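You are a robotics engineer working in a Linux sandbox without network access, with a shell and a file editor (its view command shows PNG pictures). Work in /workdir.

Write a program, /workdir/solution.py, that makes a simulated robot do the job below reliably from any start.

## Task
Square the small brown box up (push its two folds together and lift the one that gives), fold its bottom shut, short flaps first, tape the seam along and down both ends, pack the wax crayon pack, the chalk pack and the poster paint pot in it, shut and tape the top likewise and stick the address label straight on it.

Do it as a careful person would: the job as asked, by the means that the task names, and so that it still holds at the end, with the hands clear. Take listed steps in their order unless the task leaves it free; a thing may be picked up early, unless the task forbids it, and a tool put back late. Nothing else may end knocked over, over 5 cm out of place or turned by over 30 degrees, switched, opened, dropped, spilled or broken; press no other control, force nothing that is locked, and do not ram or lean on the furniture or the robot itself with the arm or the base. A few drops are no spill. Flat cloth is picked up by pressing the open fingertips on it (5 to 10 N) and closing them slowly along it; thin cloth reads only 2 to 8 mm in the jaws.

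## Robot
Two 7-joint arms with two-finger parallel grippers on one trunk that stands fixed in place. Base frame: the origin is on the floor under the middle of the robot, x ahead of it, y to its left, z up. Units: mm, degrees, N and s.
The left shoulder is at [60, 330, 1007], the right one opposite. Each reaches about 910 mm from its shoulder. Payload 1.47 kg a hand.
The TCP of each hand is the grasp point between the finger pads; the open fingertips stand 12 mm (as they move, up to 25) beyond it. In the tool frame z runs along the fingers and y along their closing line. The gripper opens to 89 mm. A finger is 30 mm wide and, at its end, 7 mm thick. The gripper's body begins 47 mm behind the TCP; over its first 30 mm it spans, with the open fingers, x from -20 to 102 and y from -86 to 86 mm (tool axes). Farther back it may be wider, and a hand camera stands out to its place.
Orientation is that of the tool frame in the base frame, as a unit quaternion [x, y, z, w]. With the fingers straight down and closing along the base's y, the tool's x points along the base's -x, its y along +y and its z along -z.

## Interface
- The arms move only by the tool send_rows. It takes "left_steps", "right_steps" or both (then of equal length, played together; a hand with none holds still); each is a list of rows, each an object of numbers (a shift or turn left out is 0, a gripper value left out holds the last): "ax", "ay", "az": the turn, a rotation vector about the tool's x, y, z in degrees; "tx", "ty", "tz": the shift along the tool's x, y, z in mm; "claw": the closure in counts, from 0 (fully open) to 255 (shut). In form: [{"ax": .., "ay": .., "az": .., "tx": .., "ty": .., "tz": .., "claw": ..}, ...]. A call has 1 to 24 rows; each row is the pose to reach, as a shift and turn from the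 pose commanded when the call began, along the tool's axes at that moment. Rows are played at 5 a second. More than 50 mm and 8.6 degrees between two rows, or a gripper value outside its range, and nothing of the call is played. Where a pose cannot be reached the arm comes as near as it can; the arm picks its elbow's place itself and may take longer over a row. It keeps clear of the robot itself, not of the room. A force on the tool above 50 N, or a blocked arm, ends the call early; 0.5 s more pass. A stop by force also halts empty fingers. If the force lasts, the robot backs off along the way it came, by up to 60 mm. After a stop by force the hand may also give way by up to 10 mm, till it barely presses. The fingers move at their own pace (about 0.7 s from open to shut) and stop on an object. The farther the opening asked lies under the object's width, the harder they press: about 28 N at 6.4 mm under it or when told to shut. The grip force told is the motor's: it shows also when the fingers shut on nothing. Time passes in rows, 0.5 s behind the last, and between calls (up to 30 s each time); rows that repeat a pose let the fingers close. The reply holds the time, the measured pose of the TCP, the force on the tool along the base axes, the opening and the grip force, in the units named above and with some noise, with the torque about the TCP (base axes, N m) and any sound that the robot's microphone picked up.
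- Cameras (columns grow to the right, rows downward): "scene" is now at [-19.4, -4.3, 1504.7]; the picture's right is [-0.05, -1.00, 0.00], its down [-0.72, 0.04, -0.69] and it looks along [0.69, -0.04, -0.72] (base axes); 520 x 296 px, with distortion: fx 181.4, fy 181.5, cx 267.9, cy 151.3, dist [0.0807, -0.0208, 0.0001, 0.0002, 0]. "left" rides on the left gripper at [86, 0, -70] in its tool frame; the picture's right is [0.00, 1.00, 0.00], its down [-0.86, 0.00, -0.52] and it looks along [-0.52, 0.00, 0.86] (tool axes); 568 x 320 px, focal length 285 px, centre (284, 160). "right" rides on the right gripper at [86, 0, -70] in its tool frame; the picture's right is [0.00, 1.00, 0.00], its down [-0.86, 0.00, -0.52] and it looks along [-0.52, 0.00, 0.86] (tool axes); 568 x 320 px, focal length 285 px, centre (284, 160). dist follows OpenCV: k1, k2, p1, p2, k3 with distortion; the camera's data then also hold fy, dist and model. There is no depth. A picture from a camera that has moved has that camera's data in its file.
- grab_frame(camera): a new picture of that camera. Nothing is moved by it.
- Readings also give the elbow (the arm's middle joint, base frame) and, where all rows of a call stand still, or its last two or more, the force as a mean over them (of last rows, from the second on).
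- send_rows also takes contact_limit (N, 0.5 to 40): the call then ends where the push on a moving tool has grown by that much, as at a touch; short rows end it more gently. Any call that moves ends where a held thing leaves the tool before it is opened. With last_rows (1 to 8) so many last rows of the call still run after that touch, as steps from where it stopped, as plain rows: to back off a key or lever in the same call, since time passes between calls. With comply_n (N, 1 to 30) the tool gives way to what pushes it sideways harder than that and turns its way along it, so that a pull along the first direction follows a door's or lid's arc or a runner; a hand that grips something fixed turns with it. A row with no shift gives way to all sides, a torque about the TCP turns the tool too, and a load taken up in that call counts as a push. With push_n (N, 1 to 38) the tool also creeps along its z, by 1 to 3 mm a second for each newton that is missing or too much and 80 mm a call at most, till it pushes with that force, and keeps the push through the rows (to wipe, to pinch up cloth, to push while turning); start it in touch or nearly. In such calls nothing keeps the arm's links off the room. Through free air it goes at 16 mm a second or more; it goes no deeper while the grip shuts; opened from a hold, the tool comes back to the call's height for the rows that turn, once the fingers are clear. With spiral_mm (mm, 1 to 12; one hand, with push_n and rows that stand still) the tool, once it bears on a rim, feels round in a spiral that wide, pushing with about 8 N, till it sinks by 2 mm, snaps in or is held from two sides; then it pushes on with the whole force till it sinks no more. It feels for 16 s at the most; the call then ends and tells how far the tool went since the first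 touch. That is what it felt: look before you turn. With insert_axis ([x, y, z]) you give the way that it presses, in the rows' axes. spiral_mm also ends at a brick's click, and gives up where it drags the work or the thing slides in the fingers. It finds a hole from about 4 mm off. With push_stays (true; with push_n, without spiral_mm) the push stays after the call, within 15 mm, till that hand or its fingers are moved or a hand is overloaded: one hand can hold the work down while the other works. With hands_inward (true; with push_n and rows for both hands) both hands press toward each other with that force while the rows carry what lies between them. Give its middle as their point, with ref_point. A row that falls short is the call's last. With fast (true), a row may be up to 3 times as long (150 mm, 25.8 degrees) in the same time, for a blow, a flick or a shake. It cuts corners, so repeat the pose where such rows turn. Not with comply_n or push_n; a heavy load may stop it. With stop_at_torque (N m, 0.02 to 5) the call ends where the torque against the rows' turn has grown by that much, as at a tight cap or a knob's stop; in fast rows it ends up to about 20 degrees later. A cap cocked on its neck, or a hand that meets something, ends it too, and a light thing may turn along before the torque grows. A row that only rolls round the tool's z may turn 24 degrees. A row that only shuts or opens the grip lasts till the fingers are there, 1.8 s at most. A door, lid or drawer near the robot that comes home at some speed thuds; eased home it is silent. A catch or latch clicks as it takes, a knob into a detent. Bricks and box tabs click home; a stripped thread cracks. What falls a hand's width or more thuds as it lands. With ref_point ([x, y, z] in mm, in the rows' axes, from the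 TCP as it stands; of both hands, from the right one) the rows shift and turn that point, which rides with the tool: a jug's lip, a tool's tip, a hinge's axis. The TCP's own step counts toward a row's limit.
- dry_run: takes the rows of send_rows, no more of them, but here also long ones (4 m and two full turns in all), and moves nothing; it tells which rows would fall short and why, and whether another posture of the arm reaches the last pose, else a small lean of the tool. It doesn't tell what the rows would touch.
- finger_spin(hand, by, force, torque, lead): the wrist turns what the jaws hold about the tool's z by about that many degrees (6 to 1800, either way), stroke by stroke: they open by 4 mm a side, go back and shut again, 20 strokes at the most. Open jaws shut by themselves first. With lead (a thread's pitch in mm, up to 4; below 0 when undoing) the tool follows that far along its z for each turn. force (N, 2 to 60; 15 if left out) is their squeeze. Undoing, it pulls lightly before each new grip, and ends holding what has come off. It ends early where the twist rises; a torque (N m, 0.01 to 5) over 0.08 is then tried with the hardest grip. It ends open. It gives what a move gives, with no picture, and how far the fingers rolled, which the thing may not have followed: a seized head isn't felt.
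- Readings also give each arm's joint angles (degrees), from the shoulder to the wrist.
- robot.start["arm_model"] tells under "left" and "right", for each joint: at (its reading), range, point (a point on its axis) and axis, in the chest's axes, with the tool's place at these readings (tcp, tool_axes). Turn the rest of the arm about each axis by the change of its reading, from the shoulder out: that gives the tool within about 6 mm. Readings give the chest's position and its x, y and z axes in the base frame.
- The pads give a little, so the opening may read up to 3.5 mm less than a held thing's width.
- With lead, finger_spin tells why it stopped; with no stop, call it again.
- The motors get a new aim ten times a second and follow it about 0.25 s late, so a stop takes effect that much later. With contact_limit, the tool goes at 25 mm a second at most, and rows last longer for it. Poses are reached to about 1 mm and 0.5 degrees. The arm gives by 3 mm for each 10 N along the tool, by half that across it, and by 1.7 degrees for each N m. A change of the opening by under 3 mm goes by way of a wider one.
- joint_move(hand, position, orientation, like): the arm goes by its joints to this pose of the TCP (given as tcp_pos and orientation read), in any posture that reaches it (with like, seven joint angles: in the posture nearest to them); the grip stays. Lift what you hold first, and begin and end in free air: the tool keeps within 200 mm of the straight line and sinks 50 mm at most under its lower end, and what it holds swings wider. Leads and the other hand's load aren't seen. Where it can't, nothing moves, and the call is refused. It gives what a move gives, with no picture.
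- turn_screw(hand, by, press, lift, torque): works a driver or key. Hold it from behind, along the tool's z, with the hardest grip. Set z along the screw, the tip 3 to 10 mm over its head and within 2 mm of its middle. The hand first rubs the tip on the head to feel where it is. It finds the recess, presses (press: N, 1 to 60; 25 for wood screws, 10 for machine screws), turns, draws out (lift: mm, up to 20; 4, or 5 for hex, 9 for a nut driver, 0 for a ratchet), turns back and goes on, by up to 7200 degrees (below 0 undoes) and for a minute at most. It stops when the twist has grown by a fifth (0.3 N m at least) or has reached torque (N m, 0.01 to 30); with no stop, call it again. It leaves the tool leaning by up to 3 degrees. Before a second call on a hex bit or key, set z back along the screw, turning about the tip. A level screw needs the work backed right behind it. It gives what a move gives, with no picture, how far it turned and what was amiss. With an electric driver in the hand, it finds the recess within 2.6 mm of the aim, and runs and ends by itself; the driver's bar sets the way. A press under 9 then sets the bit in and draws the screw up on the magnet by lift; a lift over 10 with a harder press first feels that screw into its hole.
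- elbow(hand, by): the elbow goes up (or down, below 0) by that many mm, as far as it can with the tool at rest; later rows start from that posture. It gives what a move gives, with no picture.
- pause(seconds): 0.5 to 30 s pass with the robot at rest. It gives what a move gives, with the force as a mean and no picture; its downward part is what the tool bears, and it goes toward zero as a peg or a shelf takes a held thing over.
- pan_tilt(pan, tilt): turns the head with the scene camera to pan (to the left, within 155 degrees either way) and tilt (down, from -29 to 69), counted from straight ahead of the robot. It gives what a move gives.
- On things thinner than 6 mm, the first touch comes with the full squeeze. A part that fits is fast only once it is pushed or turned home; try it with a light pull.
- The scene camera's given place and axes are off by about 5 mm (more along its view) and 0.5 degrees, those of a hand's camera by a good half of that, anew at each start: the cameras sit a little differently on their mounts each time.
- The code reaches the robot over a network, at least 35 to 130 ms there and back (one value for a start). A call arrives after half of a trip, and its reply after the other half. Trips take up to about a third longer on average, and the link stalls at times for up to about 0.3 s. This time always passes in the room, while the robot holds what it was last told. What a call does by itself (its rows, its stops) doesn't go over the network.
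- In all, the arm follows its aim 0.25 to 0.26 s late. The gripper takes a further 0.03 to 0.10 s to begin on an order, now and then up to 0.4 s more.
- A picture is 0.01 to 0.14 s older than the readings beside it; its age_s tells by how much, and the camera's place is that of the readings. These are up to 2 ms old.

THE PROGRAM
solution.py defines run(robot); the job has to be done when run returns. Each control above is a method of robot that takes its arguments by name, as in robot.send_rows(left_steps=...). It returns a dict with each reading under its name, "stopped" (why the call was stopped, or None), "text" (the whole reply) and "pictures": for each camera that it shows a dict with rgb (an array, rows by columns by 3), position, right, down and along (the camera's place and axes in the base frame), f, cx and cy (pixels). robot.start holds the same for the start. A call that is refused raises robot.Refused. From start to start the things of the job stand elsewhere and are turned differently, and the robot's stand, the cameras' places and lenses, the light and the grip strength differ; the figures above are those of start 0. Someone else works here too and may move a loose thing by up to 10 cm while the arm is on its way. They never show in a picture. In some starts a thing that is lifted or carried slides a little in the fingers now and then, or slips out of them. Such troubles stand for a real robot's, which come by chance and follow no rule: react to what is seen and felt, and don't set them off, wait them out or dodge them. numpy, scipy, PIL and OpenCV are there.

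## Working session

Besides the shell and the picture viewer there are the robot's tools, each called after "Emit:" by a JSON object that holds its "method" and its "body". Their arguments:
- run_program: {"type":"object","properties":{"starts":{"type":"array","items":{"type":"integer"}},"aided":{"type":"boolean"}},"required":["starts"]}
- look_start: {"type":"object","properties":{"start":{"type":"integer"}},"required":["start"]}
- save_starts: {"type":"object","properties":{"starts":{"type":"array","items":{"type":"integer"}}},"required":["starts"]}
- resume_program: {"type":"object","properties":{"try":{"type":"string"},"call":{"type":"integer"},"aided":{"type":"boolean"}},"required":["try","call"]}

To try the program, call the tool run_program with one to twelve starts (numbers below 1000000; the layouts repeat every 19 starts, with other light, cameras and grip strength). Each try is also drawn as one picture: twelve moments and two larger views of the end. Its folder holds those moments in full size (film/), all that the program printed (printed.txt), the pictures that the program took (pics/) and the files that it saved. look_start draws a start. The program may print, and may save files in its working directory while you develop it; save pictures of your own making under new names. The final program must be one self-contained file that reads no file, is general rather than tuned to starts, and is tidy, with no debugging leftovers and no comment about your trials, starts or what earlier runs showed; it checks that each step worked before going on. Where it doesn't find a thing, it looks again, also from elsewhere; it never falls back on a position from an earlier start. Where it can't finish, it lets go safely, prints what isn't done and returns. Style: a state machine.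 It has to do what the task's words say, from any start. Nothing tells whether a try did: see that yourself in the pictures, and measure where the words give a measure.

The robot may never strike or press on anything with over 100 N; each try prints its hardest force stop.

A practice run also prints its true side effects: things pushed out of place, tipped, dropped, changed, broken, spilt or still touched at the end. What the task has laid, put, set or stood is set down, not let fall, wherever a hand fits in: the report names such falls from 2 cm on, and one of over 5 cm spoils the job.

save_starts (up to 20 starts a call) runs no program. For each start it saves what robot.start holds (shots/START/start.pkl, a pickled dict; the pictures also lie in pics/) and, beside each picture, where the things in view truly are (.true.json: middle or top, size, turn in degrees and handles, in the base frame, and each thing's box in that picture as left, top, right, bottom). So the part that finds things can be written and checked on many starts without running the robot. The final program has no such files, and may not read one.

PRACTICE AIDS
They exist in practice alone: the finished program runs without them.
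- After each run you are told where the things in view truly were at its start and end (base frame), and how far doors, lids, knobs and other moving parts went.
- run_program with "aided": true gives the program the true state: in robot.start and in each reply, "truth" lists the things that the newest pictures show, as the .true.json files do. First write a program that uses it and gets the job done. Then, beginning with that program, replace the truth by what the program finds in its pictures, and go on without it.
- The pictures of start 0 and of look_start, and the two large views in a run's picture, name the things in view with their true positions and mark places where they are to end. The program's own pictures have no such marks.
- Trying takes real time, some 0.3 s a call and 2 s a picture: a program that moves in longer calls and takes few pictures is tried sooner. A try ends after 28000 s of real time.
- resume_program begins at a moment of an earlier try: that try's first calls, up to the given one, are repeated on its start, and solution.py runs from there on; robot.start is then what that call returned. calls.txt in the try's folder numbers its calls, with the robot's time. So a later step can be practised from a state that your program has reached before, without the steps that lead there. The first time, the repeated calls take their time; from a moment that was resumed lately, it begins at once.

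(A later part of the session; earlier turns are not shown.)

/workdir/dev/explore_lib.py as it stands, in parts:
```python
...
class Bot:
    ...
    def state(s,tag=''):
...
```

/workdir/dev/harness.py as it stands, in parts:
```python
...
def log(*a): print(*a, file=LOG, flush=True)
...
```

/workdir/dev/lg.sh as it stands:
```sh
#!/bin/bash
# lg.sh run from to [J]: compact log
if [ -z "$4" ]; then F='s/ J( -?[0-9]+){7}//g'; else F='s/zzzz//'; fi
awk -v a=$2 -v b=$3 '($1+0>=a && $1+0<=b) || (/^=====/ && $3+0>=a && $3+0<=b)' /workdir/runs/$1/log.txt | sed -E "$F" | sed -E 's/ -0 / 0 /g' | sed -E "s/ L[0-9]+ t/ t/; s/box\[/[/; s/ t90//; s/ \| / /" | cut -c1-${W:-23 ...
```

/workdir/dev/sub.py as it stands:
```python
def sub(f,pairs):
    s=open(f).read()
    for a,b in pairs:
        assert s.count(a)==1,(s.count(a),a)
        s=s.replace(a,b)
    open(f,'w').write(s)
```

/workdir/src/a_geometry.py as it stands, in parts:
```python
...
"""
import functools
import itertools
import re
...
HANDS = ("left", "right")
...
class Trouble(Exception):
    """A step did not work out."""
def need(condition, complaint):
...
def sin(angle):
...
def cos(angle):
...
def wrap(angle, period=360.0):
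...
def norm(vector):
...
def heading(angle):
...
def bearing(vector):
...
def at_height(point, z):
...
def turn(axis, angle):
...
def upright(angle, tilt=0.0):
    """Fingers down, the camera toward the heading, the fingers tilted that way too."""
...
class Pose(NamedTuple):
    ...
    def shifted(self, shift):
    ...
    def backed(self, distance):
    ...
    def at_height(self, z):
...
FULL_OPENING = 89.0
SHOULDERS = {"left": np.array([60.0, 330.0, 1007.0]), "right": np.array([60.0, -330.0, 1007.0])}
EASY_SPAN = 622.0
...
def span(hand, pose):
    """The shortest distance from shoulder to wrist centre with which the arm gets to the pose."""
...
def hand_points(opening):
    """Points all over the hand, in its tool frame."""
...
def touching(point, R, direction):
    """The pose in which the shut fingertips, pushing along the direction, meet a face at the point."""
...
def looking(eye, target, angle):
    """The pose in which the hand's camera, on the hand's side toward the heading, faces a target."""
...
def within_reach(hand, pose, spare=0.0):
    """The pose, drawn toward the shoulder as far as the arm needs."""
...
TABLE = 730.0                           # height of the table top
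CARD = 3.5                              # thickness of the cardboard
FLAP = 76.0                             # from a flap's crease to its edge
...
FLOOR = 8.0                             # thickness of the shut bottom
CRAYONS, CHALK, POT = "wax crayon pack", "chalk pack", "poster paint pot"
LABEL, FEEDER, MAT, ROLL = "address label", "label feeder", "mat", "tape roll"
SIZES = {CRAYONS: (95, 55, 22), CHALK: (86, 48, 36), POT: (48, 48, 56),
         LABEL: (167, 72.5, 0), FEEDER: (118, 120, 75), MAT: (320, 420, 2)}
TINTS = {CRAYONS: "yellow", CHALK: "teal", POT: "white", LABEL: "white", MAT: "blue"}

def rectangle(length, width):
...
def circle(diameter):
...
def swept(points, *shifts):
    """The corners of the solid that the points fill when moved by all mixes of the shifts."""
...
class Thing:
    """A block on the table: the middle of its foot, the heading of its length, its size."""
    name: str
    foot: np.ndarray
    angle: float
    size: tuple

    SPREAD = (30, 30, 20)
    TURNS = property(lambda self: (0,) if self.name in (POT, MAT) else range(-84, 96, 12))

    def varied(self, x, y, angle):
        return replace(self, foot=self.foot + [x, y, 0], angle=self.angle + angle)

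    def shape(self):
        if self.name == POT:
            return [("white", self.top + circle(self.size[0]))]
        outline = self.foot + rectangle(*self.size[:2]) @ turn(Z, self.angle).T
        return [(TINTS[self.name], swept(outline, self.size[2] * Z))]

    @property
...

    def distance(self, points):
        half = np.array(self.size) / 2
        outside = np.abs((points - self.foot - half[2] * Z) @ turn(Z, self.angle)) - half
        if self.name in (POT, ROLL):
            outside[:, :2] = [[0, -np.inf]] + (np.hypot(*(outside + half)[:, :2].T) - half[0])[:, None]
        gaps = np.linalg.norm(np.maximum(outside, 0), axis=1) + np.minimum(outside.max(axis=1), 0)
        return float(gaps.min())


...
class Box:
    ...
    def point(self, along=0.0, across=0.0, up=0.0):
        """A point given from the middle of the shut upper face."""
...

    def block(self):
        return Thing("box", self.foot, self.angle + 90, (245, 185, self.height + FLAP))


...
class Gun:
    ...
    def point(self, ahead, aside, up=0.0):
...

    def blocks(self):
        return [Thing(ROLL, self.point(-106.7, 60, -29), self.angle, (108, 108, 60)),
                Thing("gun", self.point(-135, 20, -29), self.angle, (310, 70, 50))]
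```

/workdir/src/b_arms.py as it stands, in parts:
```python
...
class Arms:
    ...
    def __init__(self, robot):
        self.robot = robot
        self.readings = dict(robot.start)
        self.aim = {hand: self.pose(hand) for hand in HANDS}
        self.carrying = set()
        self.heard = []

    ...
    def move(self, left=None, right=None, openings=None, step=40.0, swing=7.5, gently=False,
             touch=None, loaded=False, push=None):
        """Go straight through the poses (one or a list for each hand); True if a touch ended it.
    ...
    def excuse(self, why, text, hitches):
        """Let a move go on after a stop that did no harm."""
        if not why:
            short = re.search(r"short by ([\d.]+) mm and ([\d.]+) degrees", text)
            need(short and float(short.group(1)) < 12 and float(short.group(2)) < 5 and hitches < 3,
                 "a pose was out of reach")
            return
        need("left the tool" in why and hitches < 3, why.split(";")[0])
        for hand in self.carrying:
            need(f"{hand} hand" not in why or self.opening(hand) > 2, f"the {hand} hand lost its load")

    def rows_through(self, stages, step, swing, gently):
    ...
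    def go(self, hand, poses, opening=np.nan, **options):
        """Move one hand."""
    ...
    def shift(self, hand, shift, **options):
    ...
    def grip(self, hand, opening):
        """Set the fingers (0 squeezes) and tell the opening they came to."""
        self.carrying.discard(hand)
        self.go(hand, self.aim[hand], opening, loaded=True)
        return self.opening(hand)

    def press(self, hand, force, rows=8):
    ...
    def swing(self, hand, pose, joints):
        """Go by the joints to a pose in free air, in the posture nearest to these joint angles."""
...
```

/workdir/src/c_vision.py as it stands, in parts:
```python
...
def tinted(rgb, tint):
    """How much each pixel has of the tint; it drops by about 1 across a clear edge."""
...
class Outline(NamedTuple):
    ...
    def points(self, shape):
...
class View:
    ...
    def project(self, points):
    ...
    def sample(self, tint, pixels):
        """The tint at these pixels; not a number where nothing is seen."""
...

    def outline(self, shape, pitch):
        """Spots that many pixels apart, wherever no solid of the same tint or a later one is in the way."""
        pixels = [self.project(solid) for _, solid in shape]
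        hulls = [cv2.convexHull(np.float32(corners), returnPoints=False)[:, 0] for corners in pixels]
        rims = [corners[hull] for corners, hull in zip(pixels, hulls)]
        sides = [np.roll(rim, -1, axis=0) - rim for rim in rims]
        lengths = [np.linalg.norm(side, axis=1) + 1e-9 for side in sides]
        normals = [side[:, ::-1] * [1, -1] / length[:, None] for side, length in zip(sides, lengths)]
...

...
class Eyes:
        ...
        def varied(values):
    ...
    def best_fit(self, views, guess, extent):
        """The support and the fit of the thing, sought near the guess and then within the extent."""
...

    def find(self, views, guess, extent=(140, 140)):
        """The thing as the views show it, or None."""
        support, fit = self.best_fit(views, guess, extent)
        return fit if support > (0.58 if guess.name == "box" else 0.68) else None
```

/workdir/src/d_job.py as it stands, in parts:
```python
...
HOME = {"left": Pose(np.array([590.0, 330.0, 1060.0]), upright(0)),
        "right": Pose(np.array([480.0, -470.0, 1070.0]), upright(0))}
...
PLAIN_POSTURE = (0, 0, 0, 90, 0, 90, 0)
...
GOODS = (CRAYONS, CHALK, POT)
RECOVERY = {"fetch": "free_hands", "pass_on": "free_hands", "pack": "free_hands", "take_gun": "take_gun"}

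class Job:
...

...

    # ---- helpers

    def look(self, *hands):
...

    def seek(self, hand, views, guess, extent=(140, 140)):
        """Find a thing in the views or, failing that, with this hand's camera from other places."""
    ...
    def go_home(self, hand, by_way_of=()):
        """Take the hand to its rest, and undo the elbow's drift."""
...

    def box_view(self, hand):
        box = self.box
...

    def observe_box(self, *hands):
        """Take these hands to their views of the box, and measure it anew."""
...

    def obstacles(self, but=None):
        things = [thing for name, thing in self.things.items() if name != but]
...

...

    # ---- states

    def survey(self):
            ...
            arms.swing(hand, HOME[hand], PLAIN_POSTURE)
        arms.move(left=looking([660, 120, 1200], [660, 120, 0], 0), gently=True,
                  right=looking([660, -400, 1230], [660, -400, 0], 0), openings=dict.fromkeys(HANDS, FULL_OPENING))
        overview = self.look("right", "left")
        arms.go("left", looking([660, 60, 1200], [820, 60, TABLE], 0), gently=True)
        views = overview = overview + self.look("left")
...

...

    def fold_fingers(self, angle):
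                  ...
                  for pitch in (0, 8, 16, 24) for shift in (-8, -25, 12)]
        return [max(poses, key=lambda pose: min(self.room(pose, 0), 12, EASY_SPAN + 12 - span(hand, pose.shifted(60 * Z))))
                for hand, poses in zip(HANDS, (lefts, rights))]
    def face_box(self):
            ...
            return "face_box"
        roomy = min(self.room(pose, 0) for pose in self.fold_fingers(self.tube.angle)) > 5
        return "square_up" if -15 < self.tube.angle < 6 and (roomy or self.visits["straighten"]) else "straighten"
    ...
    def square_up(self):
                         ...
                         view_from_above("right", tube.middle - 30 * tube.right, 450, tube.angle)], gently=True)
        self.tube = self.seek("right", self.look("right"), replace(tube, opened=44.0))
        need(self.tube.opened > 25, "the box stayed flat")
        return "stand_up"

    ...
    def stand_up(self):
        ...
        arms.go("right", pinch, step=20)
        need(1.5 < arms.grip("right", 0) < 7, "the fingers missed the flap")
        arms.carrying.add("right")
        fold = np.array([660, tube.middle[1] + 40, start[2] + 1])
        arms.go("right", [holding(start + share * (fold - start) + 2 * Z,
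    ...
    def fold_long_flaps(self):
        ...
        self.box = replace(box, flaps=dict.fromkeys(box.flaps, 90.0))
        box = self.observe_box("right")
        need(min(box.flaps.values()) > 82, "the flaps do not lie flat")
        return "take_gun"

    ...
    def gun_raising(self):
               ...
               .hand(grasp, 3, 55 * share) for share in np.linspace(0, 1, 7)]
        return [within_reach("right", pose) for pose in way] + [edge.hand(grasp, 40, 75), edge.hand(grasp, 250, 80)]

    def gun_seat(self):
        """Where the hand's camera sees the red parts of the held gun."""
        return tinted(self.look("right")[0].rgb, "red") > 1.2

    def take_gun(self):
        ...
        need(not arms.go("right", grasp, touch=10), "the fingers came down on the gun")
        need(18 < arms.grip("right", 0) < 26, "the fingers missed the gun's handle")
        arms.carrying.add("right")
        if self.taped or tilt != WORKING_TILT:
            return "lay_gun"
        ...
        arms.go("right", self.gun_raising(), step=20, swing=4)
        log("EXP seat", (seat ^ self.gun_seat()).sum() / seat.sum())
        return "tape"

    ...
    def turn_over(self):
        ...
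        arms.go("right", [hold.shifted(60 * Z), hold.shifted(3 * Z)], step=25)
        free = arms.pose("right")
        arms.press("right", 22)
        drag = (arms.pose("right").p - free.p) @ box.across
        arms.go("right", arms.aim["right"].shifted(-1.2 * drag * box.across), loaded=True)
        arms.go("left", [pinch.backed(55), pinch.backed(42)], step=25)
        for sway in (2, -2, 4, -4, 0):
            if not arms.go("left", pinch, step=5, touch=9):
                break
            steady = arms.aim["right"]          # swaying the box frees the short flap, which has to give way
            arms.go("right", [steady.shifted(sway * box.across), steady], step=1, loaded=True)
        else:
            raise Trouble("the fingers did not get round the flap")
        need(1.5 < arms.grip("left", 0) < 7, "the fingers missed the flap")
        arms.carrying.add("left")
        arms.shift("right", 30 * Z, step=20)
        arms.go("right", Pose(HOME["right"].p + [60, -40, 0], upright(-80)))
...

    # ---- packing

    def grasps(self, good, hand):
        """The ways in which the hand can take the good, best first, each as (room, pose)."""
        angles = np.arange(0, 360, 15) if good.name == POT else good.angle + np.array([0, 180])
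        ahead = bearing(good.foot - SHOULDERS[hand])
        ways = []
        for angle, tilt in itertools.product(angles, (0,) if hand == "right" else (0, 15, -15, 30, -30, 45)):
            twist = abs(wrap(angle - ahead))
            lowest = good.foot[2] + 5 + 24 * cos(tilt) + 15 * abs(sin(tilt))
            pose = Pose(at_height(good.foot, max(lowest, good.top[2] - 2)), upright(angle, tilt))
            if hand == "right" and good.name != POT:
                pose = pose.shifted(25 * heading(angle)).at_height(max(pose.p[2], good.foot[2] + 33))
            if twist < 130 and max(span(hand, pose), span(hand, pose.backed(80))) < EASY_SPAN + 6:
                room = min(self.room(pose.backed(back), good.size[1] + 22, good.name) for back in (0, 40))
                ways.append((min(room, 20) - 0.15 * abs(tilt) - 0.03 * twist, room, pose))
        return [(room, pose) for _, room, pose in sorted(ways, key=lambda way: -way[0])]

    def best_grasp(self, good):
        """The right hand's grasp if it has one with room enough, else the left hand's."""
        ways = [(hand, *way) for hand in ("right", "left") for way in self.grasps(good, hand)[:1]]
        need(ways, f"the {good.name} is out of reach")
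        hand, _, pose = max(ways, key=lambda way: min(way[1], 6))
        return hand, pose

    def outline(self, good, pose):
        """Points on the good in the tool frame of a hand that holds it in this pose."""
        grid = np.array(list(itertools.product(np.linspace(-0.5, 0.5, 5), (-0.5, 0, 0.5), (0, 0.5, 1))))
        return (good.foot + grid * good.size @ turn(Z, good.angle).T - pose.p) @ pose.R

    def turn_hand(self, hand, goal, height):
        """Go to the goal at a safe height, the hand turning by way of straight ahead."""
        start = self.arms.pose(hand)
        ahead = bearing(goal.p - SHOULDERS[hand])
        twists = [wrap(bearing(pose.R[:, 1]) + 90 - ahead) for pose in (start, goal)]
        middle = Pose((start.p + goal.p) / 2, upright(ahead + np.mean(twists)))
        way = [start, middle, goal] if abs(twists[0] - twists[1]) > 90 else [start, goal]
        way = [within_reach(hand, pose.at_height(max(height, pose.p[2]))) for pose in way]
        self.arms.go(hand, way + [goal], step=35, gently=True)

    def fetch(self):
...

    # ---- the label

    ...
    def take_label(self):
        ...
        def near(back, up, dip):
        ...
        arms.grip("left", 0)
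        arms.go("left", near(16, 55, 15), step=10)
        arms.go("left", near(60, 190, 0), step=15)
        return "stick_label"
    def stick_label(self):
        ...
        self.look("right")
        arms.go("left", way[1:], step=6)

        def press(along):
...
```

View /workdir/m.png

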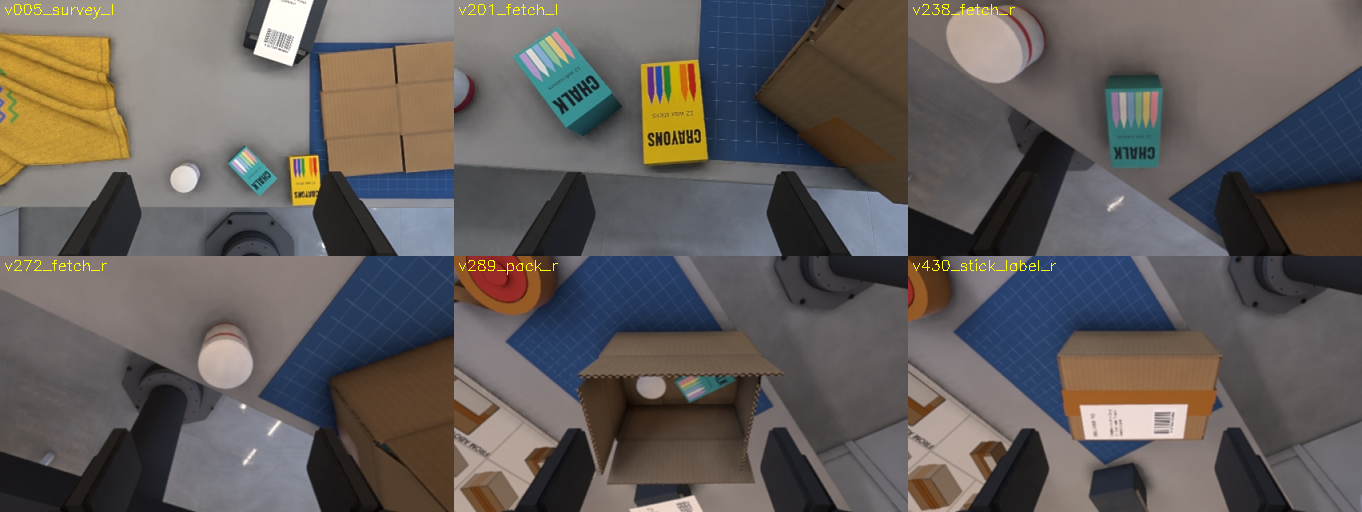

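```bash
cd /workdir && cp -r src src_064 && cat > src/c_where.py <<'E'


# ---------------------------------------------------------------- getting at the goods

class Plan(NamedTuple):
    """The state that moves a good, the hand and its pose on the good, and where it leaves it."""
    state: str
    good: Thing
    hand: str
    grasp: Pose
    spot: Thing

    def pose_at(self, spot):
        R = turn(Z, spot.angle - self.good.angle)
        return Pose(spot.foot + R @ (self.grasp.p - self.good.foot), R @ self.grasp.R)


@dataclass
class Surroundings:
    """What the hands have to keep off, and the x of the table's front edge."""
    obstacles: list
    front: float

    def gap(self, points):
        return min(thing.distance(points) for thing in self.obstacles)

    def room(self, pose, opening):
        return self.gap(hand_points(opening) @ pose.R.T + pose.p)

    def passable(self, hand, grasp, good, margin):
        """Whether the hand gets down to this grasp of the good, and up again with it."""
        if max(span(hand, grasp), span(hand, grasp.backed(80))) > EASY_SPAN + 6:
            return False
        way = [grasp.backed(back) for back in range(0, 110, 22)] + [grasp.backed(110).shifted(up * Z) for up in (0, 50, 100)]
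        return all(self.room(pose, good.size[1] + 20) > margin and self.gap(good.points() + pose.p - grasp.p) > margin - 6
                   for pose in way)

    def grasps(self, hand, good, margin):
        """The poses in which the hand can take the good, the easiest first.

        The right hand holds a pack near one end, so that the camera fits into the box with it.
        """
        ahead = bearing(good.foot - SHOULDERS[hand])
        twists = sorted(wrap(good.angle + np.arange(0, 360, 20 if good.round else 180) - ahead), key=abs)
        tilts, offsets = ((0,), (25,)) if hand == "right" else ((0, 15, -15, 30, -30, 50), (0, -25, 25))
        for tilt, offset, twist in itertools.product(tilts, (0,) if good.name == POT else offsets, twists):
            height = max(5 + 24 * cos(tilt) + 15 * abs(sin(tilt)), good.size[2] - 2, 33 * (hand == "right"))
            grasp = Pose(good.foot + offset * heading(ahead + twist) + height * Z, upright(ahead + twist, tilt))
            if abs(twist) < 125 and self.passable(hand, grasp, good, margin):
                yield grasp

    def direct(self, good, margin):
        """Plans in which the right hand takes the good from where it is."""
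        return (Plan("fetch", good, "right", grasp, good) for grasp in self.grasps("right", good, margin))

    def relays(self, good, margin):
        """Plans in which the left hand carries the good to where the right one gets at it."""
        plans = [Plan("fetch", good, "left", grasp, good) for grasp in itertools.islice(self.grasps("left", good, margin), 6)]
        spots = [replace(good, foot=np.array([self.front + x, y, TABLE]), angle=angle) for x, y, angle in
                 itertools.product(range(58, 160, 25), range(-100, 181, 20), range(0, 360, 30)) if plans]
        spots = [spot for spot in spots if span("right", Pose(spot.top + 80 * Z, upright(0))) < EASY_SPAN + 10]
        for spot in sorted(spots, key=lambda spot: 0.02 * spot.foot[1] - min(self.gap(spot.points()), 45)):
            plan = next((plan for plan in plans if abs(wrap(bearing(plan.pose_at(spot).R[:, 1]) + 120)) < 110
                         and self.passable("left", plan.pose_at(spot), spot, margin)), None)
            if plan and all(any(self.direct(spot.varied(off, off, 0), margin + 4)) for off in (0, 5)):
                yield plan._replace(spot=spot)

    def drags(self, good):
        """Plans in which a left fingertip on the good draws it to where it can be grasped."""
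        ahead, gap = bearing(good.foot - SHOULDERS["left"]), min(self.gap(good.points()), 10)
        tips = [touching(good.top, upright(ahead, tilt) @ turn(Z, twist), -Z)
                for tilt in (0, 15, 30, 55) for twist in (0, 45, -45, 90, -90)]
        for distance, angle in itertools.product((40, 80, 120), range(0, 360, 30)):
            way = [good.varied(*share * distance * heading(angle)) for share in (0.25, 0.5, 0.75, 1)]
            if (way[-1].foot[0] > self.front + 50 and all(self.gap(spot.points()) >= gap for spot in way)
                    and any(self.grasps("left", way[-1], 15))):
                for plan in (Plan("drag", good, "left", tip, way[-1]) for tip in tips):
                    if all(self.room(plan.pose_at(spot), 0) > 8 and span("left", plan.pose_at(spot)) < EASY_SPAN
                           for spot in (good, *way)):
                        yield plan

    def plan(self, goods):
        """The plan for the first of the goods that can be got at."""
        carries = (way(good, margin) for good in goods for margin in (14, 6) for way in (self.direct, self.relays))
        plan = next(itertools.chain(*carries, *map(self.drags, goods)), None)
        need(plan, "no hand gets at the goods")
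        return plan
E
dev/py - <<'E'
import sys; sys.path.insert(0,'dev')
from sub import sub
sub('src/a_geometry.py',[
('import functools\n','import contextlib\nimport functools\n'),
('''LABEL: (167, 72.5, 0), FEEDER: (118, 120, 75), MAT: (320, 420, 2)}
''','''LABEL: (167, 72.5, 0), FEEDER: (118, 120, 75), MAT: (320, 420, 2), ROLL: (108, 108, 60)}
TIPPED_SIZES = {CRAYONS: (95, 22, 55), CHALK: (86, 36, 48), POT: (56, 48, 48)}
'''),
('''    TURNS = property(lambda self: (0,) if self.name in (POT, MAT) else range(-84, 96, 12))
''','''    TURNS = property(lambda self: (0,) if self.round or self.name == MAT else range(-84, 96, 12))
'''),
('''        if self.name == POT:
            return [("white", self.top + circle(self.size[0]))]
        outline = self.foot + rectangle(*self.size[:2]) @ turn(Z, self.angle).T
        return [(TINTS[self.name], swept(outline, self.size[2] * Z))]
''','''        length, width, height = self.size
        if self.round:
            solid = circle(width) + height * Z
        elif self.name == POT:
            solid = swept(circle(width)[:, ::-1] + [-length / 2, 0, height / 2], length * X)
        else:
            solid = swept(rectangle(length, width), height * Z)
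        return [(TINTS[self.name], self.foot + solid @ turn(Z, self.angle).T)]

    @property
    def round(self):
        return self.size[0] == self.size[1]
'''),
('''    def distance(self, points):
''','''    def points(self):
        grid = np.array(list(itertools.product(np.linspace(-0.5, 0.5, 5), (-0.5, 0, 0.5), (0, 0.5, 1))))
        if self.round:
            grid[:, :2] /= np.maximum(1, 2 * np.linalg.norm(grid[:, :2], axis=1, keepdims=True))
        return self.foot + grid * self.size @ turn(Z, self.angle).T

    def distance(self, points):
'''),
('if self.name in (POT, ROLL):','if self.round:'),
('''    def block(self):
        return Thing("box", self.foot, self.angle + 90, (245, 185, self.height + FLAP))
''','''    def blocks(self):
        return [Thing("walls", self.foot, self.angle + 90, (232, 162, self.height)),
                Thing("flaps", self.point(), self.angle + 90, (240, 190, FLAP))]
'''),
('self.angle, (108, 108, 60)),','self.angle, SIZES[ROLL]),'),
])
sub('src/b_arms.py',[
('self.carrying = set()','self.carrying = {}              # for a hand with a load, the opening that it took it with'),
('''            self.heard += re.findall(r"\\w+", sounds)
        return reply
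''','''            self.heard += re.findall(r"\\w+", sounds)
        for hand, opening in list(self.carrying.items()):
            if self.opening(hand) < 0.4 * opening:
                del self.carrying[hand]
                self.aim[hand] = self.pose(hand)
                raise Trouble(f"the {hand} hand lost its load")
        return reply
'''),
('''        need("left the tool" in why and hitches < 3, why.split(";")[0])
        for hand in self.carrying:
            need(f"{hand} hand" not in why or self.opening(hand) > 2, f"the {hand} hand lost its load")
''','''        need("left the tool" in why and hitches < 3, why.split(";")[0])
        if self.carrying:
            self.rest()                 # if a load is really gone, the fingers now shut
'''),
('''        self.carrying.discard(hand)
        self.go(hand, self.aim[hand], opening, loaded=True)
        return self.opening(hand)
''','''        self.carrying.pop(hand, None)
        self.go(hand, self.aim[hand], opening, loaded=True)
        return self.opening(hand)

    def take(self, hand, name, width):
        """Shut the fingers on a thing of this width, and from then on watch that they keep it."""
        opening = self.grip(hand, 0)
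        need(max(1.5, width - 6.5) < opening < width + 3.5, f"the fingers missed the {name}")
        self.carrying[hand] = opening
'''),
])
sub('src/c_vision.py',[
('''    def find(self, views, guess, extent=(140, 140)):
        """The thing as the views show it, or None."""
        support, fit = self.best_fit(views, guess, extent)
''','''    def find(self, views, guess, extent=(140, 140)):
        """The thing as the views show it, or None. A good may have been tipped over."""
        support, fit = self.best_fit(views, guess, extent)
        if support < 0.78 and guess.name in TIPPED_SIZES:
            size, = {SIZES[guess.name], TIPPED_SIZES[guess.name]} - {guess.size}
            support, fit = max((support, fit), self.best_fit(views, replace(guess, size=size), extent), key=lambda pair: pair[0])
'''),
('''    def outline(self, shape, pitch):
''','''    def tint_at(self, tint, points):
        return self.sample(tint, self.project(np.array([points])))[0]

    def outline(self, shape, pitch):
'''),
])
s=open('src/d_job.py').read()
def between(a,b,new):
    global s
    i=s.index(a); j=s.index(b,i); s=s[:i]+new+s[j:]
between('RECOVERY = {','    # ---- helpers','''STEPS = ("square the box up", "shut and tape the bottom", *(f"pack the {name}" for name in GOODS),
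         "shut and tape the top", "stick the label on")
RECOVERY = {**dict.fromkeys(("take_gun", "tape", "lay_gun", "mind_gun"), "mind_gun"),
            **dict.fromkeys(("find_goods", "drag", "fetch", "set_down", "pack", "mind_goods"), "mind_goods"),
            **dict.fromkeys(("take_label", "stick_label", "press_label", "check_label"), "check_label"),
            "survey": "survey"}


class Job:
    """The state machine: each state does one step, checks it and names the next state.

    A state that meets with trouble is followed by its recovery state, by default find_box.
    """

    def __init__(self, arms, eyes):
        self.arms, self.eyes = arms, eyes
        self.state = "survey"
        self.visits, self.setbacks = Counter(), Counter()
        self.done = set()
        self.tube = self.box = self.mat = self.work_place = None
        self.gun = self.gun_home = self.gun_grasp = None
        self.taped = False              # whether the side of the box that is up has its tape
        self.things = {}                # what else stands on the table, by name
        self.plan = None                # for the good that is being moved
        self.stack = 0.0                # height of the packs in the box
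        self.skew = 0.0                 # of the fingers on the label

    def run(self):
        while self.state and self.setbacks[self.state] < 5 and self.visits[self.state] < 25:
            self.visits[self.state] += 1
            try:
                self.state = getattr(self, self.state)()
            except Trouble as trouble:
                print(f"{self.state}: {trouble}")
                self.setbacks[self.state] += 1
                self.state = RECOVERY.get(self.state, "find_box")
        if self.state:
            self.give_up()

    def give_up(self):
        for hand in ("right", "left"):
            with contextlib.suppress(Trouble):
                self.withdraw(hand)
        print("Not done:", "; ".join(step for step in STEPS if step not in self.done))

''')
between('    def box_view(self','    def box_view(self','''    def withdraw(self, hand):
        """From wherever the hand is: set down what it holds, let go and go to its rest."""
        arms = self.arms
        if hand in arms.carrying:
            arms.go(hand, arms.pose(hand).at_height(TABLE + 15), touch=4)
        arms.grip(hand, min(arms.opening(hand) + 12, FULL_OPENING))
        if arms.pose(hand).p[2] < 1040:
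            back = arms.pose(hand).backed(65).shifted(5 * Z)
            arms.go(hand, [within_reach(hand, pose) for pose in (back, back.at_height(1090))], step=20)
        arms.swing(hand, HOME[hand], PLAIN_POSTURE)

    def overview(self):
        """The views of the table's right and left halves from above."""
        self.arms.move(left=looking([660, 120, 1200], [660, 120, 0], 0), right=looking([660, -400, 1230], [660, -400, 0], 0),
                       openings=dict.fromkeys(HANDS, FULL_OPENING), gently=True)
        return self.look("right", "left")

''')
between('    def obstacles(self','    # ---- states','''    def surroundings(self, but=None):
        things = [thing for name, thing in self.things.items() if name != but]
        return Surroundings(things + self.gun.blocks() + (self.box.blocks() if self.box else []), self.mat.foot[0] - 180)

''')
between('        arms.move(left=looking([660, 120, 1200], [660, 120, 0], 0), gently','        arms.go("left", looking([660, 60','        overview = self.overview()\n')
between('    # ---- packing','    # ---- the label','''    # ---- packing

    def travel(self, hand, goal):
        """Go to the goal high enough over all things, the hand turning by way of straight ahead."""
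        start = self.arms.pose(hand)
        ahead = bearing(goal.p - SHOULDERS[hand])
        twists = [wrap(bearing(pose.R[:, 1]) + 90 - ahead) for pose in (start, goal)]
        middle = Pose((start.p + goal.p) / 2, upright(ahead + np.mean(twists)))
        way = [start, middle, goal] if abs(twists[0] - twists[1]) > 90 else [start, goal]
        track = np.linspace(at_height(start.p, TABLE + 50), at_height(goal.p, TABLE + 50), 12)
        height = TABLE + (260 if self.box.blocks()[0].distance(track) < 110 else 150)
        way = [within_reach(hand, pose.at_height(max(height, pose.p[2]))) for pose in way]
        self.arms.go(hand, way + [goal], step=35, gently=True)

    def is_inside(self, name):
        """Whether a look down into the box shows the good's tint."""
        box = self.box
        self.travel("right", looking(box.point(0, 0, 340), box.foot, box.angle - 180))
        floor = [box.point(along, across, -50) for along in range(-100, 101, 4) for across in range(-66, 67, 4)]
        tints = self.look("right")[0].tint_at(TINTS[name], floor)
        area = 16 * np.sum(tints > np.nanmedian(tints) + (3 if name == POT else 0.5))
        log("EXP inside", name, area)
        return area > 700

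    def find_goods(self):
        """See whether the good last moved is in the box, find the others and plan for the next."""
        if self.plan and self.plan.hand == "right" and self.is_inside(self.plan.good.name):
            good = self.things.pop(self.plan.good.name)
            self.done.add(f"pack the {good.name}")
            self.stack += good.size[2] * (good.name != POT)
        self.plan = None
        self.observe_box("right")
        names = [name for name in GOODS if name in self.things]
        if not names:
            return "fold_short_flaps"
        self.go_home("left")
        right, left = self.overview()
        for name in names:
            guess, extent = self.things[name], (200, 260)
            self.things[name] = (self.eyes.find([left], guess, extent) or self.eyes.find([right], guess, extent)
                                 or self.seek("left", [left], guess, extent))
        self.plan = plan_for([(self.things[name], self.surroundings(but=name)) for name in names])
        if self.plan.hand == "right":
            self.arms.go("left", HOME["left"].shifted(80 * Y))
        return self.plan.state

    def drag(self):
        """Draw a good that no hand can grasp into the open, with a fingertip on it."""
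        arms, plan = self.arms, self.plan
        arms.grip("left", 0)
        self.travel("left", within_reach("left", plan.grasp.backed(60)))
        need(not arms.go("left", plan.grasp.shifted(5 * Z), touch=4), f"the finger did not get down to the {plan.good.name}")
        need(arms.go("left", plan.grasp.shifted(-8 * Z), touch=2, step=2), f"the finger missed the {plan.good.name}")
        arms.shift("left", plan.spot.foot - plan.good.foot, step=4, push=-3 * Z)
        arms.go("left", arms.pose("left").shifted(10 * Z).backed(50), step=20)
        self.things[plan.good.name] = plan.spot
        self.travel("left", HOME["left"])
        return "find_goods"

    def fetch(self):
        """Look at the good from close by and, if it is still in its place, take it up."""
        arms, (_, was, hand, grasp, _) = self.arms, self.plan
        self.travel(hand, within_reach(hand, grasp.backed(110)))
        good = self.eyes.find(self.look(hand), was, (30, 30))
        self.things[was.name] = good or was
        need(good and good.size == was.size and norm(good.foot - was.foot) < 10 and abs(good.angle - was.angle) < 8,
             f"the {was.name} is no longer where it was")
        grasp = self.plan.pose_at(good)
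        self.plan = self.plan._replace(good=good, grasp=grasp)
        arms.go(hand, grasp.backed(60), good.size[1] + 20)
        need(not arms.go(hand, grasp, touch=6), f"the fingers came down on the {good.name}")
        arms.take(hand, good.name, good.size[1])
        arms.go(hand, [grasp.shifted(5 * Z), within_reach(hand, grasp.backed(110))], step=20)
        return "pack" if hand == "right" else "set_down"

    def set_down(self):
        """Set the good down on the table: for the right hand to take, or back where it was."""
        arms, (_, good, hand, _, spot) = self.arms, self.plan
        pose = self.plan.pose_at(spot)
        self.travel(hand, within_reach(hand, pose.backed(110)))
        arms.go(hand, pose.backed(70), step=25)
        need(arms.go(hand, [pose.shifted(10 * Z), pose.shifted(-10 * Z)], touch=3), f"the {good.name} did not come to rest")
        arms.grip(hand, good.size[1] + 16)
        self.things[good.name] = spot
        arms.go(hand, within_reach(hand, pose.backed(110)), step=25)
        self.travel(hand, HOME[hand])
        return "find_goods"

    def pack(self):
        """Set the good down in the box: the packs on each other, the pot beside them."""
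        arms, box, good = self.arms, self.box, self.plan.good
        held = self.plan.grasp.p[2] - good.foot[2]
        if good.name == POT:
            R, base, way = upright(box.angle + 60), 0, [(-40, 150), (-47, 60), (-47, 0)]
        else:
            R, base, way = upright(box.angle - 60), self.stack, [(-5, 150), (-5, 63), (8, 28), (20, -2)]
        poses = [Pose(box.point(along, 0, up), R) for along, up in way]
        rest = poses[-1].at_height(box.foot[2] + FLOOR + base + held)
        self.travel("right", poses[0])
        arms.go("right", poses[1:] + [rest.shifted(-(10 + base) * Z)], touch=4)
        height = arms.pose("right").p[2]
        if height - held + good.size[2] > box.point()[2] - 6:
            arms.go("right", [pose for pose in poses[:0:-1] if pose.p[2] > height] + poses[:1], step=15)
            raise Trouble(f"the {good.name} did not go down into the box")
        arms.grip("right", good.size[1] + 5)
        arms.shift("right", (good.size[2] - held + 32) * Z, step=15)
        arms.grip("right", 20)
        arms.go("right", poses[::-1], step=25)
        arms.grip("right", FULL_OPENING)
        return "find_goods"

    def mind_goods(self):
        """After a mishap in packing: set down a good that is still held, and look the goods over anew."""
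        if self.arms.carrying:
            return "set_down"
        for hand in ("right", "left"):
            self.withdraw(hand)
        self.arms.grip("right", FULL_OPENING)
        return "find_goods"

''')
open('src/d_job.py','w').write(s)
sub('src/c_where.py',[('''    def plan(self, goods):
        """The plan for the first of the goods that can be got at."""
        carries = (way(good, margin) for good in goods for margin in (14, 6) for way in (self.direct, self.relays))
        plan = next(itertools.chain(*carries, *map(self.drags, goods)), None)
        need(plan, "no hand gets at the goods")
        return plan
''','''
def plan_for(goods):
    """The plan for the first of the goods, each given with its surroundings, that can be got at."""
    plans = [way(good, margin) for good, around in goods for margin in (14, 6) for way in (around.direct, around.relays)]
    plan = next(itertools.chain(*plans, *(around.drags(good) for good, around in goods)), None)
    need(plan, "no hand gets at the goods")
    return plan
''')])
sub('src/d_job.py',[
('min(self.room(pose, 0), 12, EASY','min(self.surroundings().room(pose, 0), 12, EASY'),
('min(self.room(pose, 0) for pose in self.fold','min(self.surroundings().room(pose, 0) for pose in self.fold'),
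('''        need(1.5 < arms.grip("right", 0) < 7, "the fingers missed the flap")
        arms.carrying.add("right")
''','''        arms.take("right", "flap", CARD)
'''),
('''        need(18 < arms.grip("right", 0) < 26, "the fingers missed the gun's handle")
        arms.carrying.add("right")
''','''        arms.take("right", "gun's handle", 23.5)
'''),
('''        log("EXP seat", (seat ^ self.gun_seat()).sum() / seat.sum())
''','''        need((seat ^ self.gun_seat()).sum() < 0.15 * seat.sum(), "the gun slid in the fingers")
'''),
('''        return tinted(self.look("right")[0].rgb, "red") > 1.2
''','''        red, green, blue = np.moveaxis(self.look("right")[0].rgb, -1, 0)
        return red - green > 2 * np.abs(green - blue) + 15
'''),
('[edge.hand(grasp, 40, 75), edge.hand(grasp, 250, 80)]','[edge.hand(grasp, 40, 62), edge.hand(grasp, 250, 62)]'),
('''        free = arms.pose("right")
        arms.press("right", 22)
        drag = (arms.pose("right").p - free.p) @ box.across
        arms.go("right", arms.aim["right"].shifted(-1.2 * drag * box.across), loaded=True)
''','''        arms.press("right", 22)
        sway = (4.5, 7, 2, 9, 4.5)[self.setbacks["turn_over"]]      # the short flap gives way only between upright long ones
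        arms.go("right", arms.aim["right"].shifted(-sway * box.across), loaded=True)
'''),
('''        for sway in (2, -2, 4, -4, 0):
            if not arms.go("left", pinch, step=5, touch=9):
                break
            steady = arms.aim["right"]          # swaying the box frees the short flap, which has to give way
            arms.go("right", [steady.shifted(sway * box.across), steady], step=1, loaded=True)
        else:
            raise Trouble("the fingers did not get round the flap")
        need(1.5 < arms.grip("left", 0) < 7, "the fingers missed the flap")
        arms.carrying.add("left")
''','''        need(not arms.go("left", pinch, step=4, touch=7.5), "the fingers did not get round the flap")
        arms.take("left", "flap", CARD)
'''),
('''        self.observe_box("right")
        return "fetch"
''','''        return "find_goods"
'''),
('''        arms.go("left", near(16, 55, 15), step=10)
''','''        arms.go("left", [near(3, 40, 15), near(-8, 70, 15), near(-5, 110, 10)], step=10)
'''),
('''        self.look("right")
        arms.go("left", way[1:], step=6)
''','''        arms.go("left", way[1:], step=6)
'''),
])
E
for r in 97 99 100 101 104; do n=$(grep -m1 '===== turn_over' runs/064_start$r/log.txt | awk '{print $3}'); W=170 dev/lg.sh 064_start$r $((n+7)) $((n+7)); done; n=$(grep -m1 '===== take_label' runs/064_start97/log.txt | awk '{print $3}'); W=150 dev/lg.sh 064_start97 $n 440
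```

```text
170 t423 |l 489 -229 750 F -4 2 -1 w26 |(r F -2 2 21) [572 -289 858] y-36 ft=1 lt=38 rw=90
177 t435 |l 498 -237 750 F -4 2 0 w26 |(r F -2 1 21) [576 -304 858] y-40 bt=1 lt=38 rw=89
174 t423 |l 489 -222 750 F -3 2 0 w26 |(r F -1 1 20) [574 -286 858] y-36 bt=1 lt=34 rw=91
168 t411 |l 493 -225 749 F -4 3 0 w26 |(r F 0 2 21) [576 -290 858] y-38 bt=1 lt=36 rw=91
166 t415 |l 499 -239 750 F -3 3 0 w27 |(r F -2 1 22) [573 -310 858] y-43 bt=1 ft=1 lt=38 rw=90
393 t946 |l 590 330 1060 F 1 -1 1 w89 [666 -165 784] y-35 rw=90
===== take_label 393
394 t950 |l 814 30 959 F 0 1 0 w89 [666 -165 784] y-35 bb=90 bt=90 ft=90 lb=90 lt=90 rt=90 rw=90
395 LOOK v395_take_label_l [666 -165 784] y-35 bb=90 bt=90 ft=90 lb=90 lt=90 rt=90 rw=90
395 SEE address label sup 0.97 858 15 805 a-17.9  err 0.4 -0.6 0.1 cpu 0.0
396 t953 |l 589 330 1062 F 0 0 1 w89 [666 -165 784] y-35 bb=90 bt=90 fb=90 ft=90 lb=90 lt=90 rt=90 rw=90
397 t954 |l 590 330 1060 F 0 0 1 w89 [666 -165 784] y-35 bb=90 bt=90 fb=90 ft=90 lb=90 lt=90 rt=90 rw=90
398 t960 |l 619 170 981 F 1 0 1 w89 [666 -165 784] y-35 bb=90 bt=90 fb=90 ft=90 lb=90 lt=90 rt=90 rw=90
399 t962 |l 620 170 980 F 1 0 0 w89 [666 -165 784] y-35 bb=90 bt=90 fb=90 ft=90 lb=90 lt=90 rt=90 rw=90
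400 t964 |l 751 49 822 F 0 0 -1 w20 [666 -165 784] y-35 bt=90 fb=90 ft=90 lb=90 lt=90 rt=90 rw=90
401 t966 |l 774 44 809 F 0 1 0 w20 [666 -165 784] y-35 bt=90 fb=90 ft=90 lb=90 lt=90 rt=90 rw=90
402 t967 |l 774 44 815 F -1 0 6 w0 [666 -165 784] y-35 bt=90 fb=90 ft=90 lb=90 lt=90 rt=90 rw=90
403 t968 |l 765 45 855 F -1 1 -1 w0 [666 -165 784] y-35 bb=90 bt=90 fb=90 ft=90 lt=90 rt=90 rw=90
404 t971 |l 722 59 993 F 0 1 0 w0 [666 -165 784] y-35 bb=90 bt=90 ft=90 lb=90 lt=90 rt=90 rw=90
===== stick_label 404
405 t972 |r 557 -322 1048 F 0 0 1 w89 [666 -165 784] y-35 bb=90 bt=90 ft=90 lb=90 lt=90 rt=90 rw=90
406 LOOK v406_stick_label_r [666 -165 784] y-35 bb=90 bt=90 ft=90 lb=90 lt=90 rt=90 rw=90
406 SEE box sup 0.93 622 -229 732 a55.2 shear -0.7 flaps 90 90 88 87 err -1.3 -0.3 0.2 -0.2 cpu 0.2
407 t977 |l 595 -162 979 F 0 0 0 w0 |r 570 -301 960 F 0 0 0 w89 [666 -165 784] y-35 bb=90 bt=90 fb=90 ft=90 lb=90 lt=90 rt=90 rw=90
408 LOOK v408_stick_label_r [666 -165 784] y-35 bb=90 bt=90 fb=90 ft=90 lb=90 lt=90 rt=90 rw=90
409 t982 |l 574 -146 856 F 2 0 1 w0 [662 -161 784] y-35 bb=90 bt=90 fb=90 ft=90 lb=90 lt=90 rt=90 rw=90
410 t985 |r 662 -211 901 F 0 -0 1 w70 [662 -161 784] y-35 bb=90 bt=90 fb=90 ft=90 lb=90 lt=90 rt=90 rw=90
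411 t986 |r 660 -207 860 F 0 -1 0 w70 [662 -161 784] y-35 bb=90 bt=90 fb=90 ft=90 lb=90 lt=90 rt=90 rw=90
412 t988 |r 661 -208 855 F -4 -1 12 w72 |(l F 2 2 -1) [662 -161 784] y-35 bb=90 bt=90 fb=90 ft=90 lb=90 lt=90 rt=90 rw=90
413 t989 |l 572 -147 861 F 0 0 -1 w10 |(r F -4 -2 13) [662 -161 784] y-35 bb=90 bt=90 fb=90 ft=90 lb=90 lt=90 rt=90 rw=90
414 t993 |l 522 -112 861 F 0 0 0 w10 |(r F -3 -2 12) [662 -161 784] y-35 bb=90 bt=90 fb=90 ft=90 lb=90 lt=90 rt=90 rw=90
415 t994 |l 474 -77 918 F 0 0 0 w10 |(r F -4 -2 11) [662 -161 784] y-35 bb=90 bt=90 fb=90 ft=90 lb=90 lt=90 rt=90 rw=90
416 t996 |r 660 -208 866 F 0 -1 0 w70 [662 -161 784] y-35 bb=90 bt=90 fb=90 ft=90 lb=90 lt=90 rt=90 rw=90 STOP stopped in row 2 (right hand): the held
417 t997 |r 661 -208 879 F 0 0 0 w70 [662 -161 784] y-35 bb=90 bt=90 fb=90 ft=90 lb=90 lt=90 rt=90 rw=90
418 t998 |r 615 -176 899 F 0 0 0 w70 [662 -161 784] y-35 bb=90 bt=90 fb=90 ft=90 lb=90 lt=90 rt=90 rw=90
419 t1000 |r 615 -179 860 F 0 0 0 w70 [662 -161 784] y-35 bb=90 bt=90 fb=90 ft=90 lb=90 lt=90 rt=90 rw=90
420 t1002 |r 617 -180 855 F -4 -1 13 w72 [662 -161 784] y-35 bb=90 bt=90 fb=90 ft=90 lb=90 lt=90 rt=90 rw=90
421 t1003 |r 615 -177 862 F 0 0 1 w69 [662 -161 784] y-35 bb=90 bt=90 fb=90 ft=90 lb=90 lt=90 rt=90 rw=90 STOP stopped in row 2 (right hand): the held
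422 t1004 |r 616 -180 878 F 0 0 0 w69 [662 -161 784] y-35 bb=90 bt=90 fb=90 ft=90 lb=90 lt=90 rt=90 rw=90
423 t1005 |r 676 -219 902 F 0 0 0 w69 [662 -161 784] y-35 bb=90 bt=90 fb=90 ft=90 lb=90 lt=90 rt=90 rw=90
424 t1006 |r 674 -219 860 F 0 1 0 w69 [662 -161 784] y-35 bb=90 bt=90 fb=90 ft=90 lb=90 lt=90 rt=90 rw=90
425 t1008 |r 675 -219 855 F -4 0 12 w70 [662 -161 784] y-35 bb=90 bt=90 fb=90 ft=90 lb=90 lt=90 rt=90 rw=90
426 t1009 |r 675 -218 877 F 0 0 3 w69 [662 -161 784] y-35 bb=90 bt=90 fb=90 ft=90 lb=90 lt=90 rt=90 rw=90 STOP stopped in row 3 (right hand): the held
427 t1010 |r 673 -220 912 F -1 0 -0 w69 [662 -161 784] y-35 bb=90 bt=90 fb=90 ft=90 lb=90 lt=90 rt=90 rw=90
428 t1012 |l 619 171 982 F 1 0 -1 w10 [662 -161 784] y-35 bb=90 bt=90 fb=90 ft=90 lb=90 lt=90 rt=90 rw=90
429 t1015 |r 558 -322 1046 F -1 1 0 w89 [662 -161 784] y-35 bb=90 bt=90 ft=90 lb=90 lt=90 rt=90 rw=90
430 LOOK v430_stick_label_r [662 -161 784] y-35 bb=90 bt=90 ft=90 lb=90 lt=90 rt=90 rw=90
430 SEE box sup 0.86 618 -225 732 a55.0 shear -0.8 flaps 90 90 88 87 err -1.7 -1.2 0.0 -0.3 cpu 0.2
431 t1019 |r 481 -471 1070 F 0 -0 0 w89 [662 -161 784] y-35 bb=90 bt=90 ft=90 lb=90 lt=90 rt=90 rw=90
432 t1021 |r 480 -470 1070 F 0 1 0 w89 [662 -161 784] y-35 bb=90 bt=90 ft=90 lb=90 lt=90 rt=90 rw=90
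```

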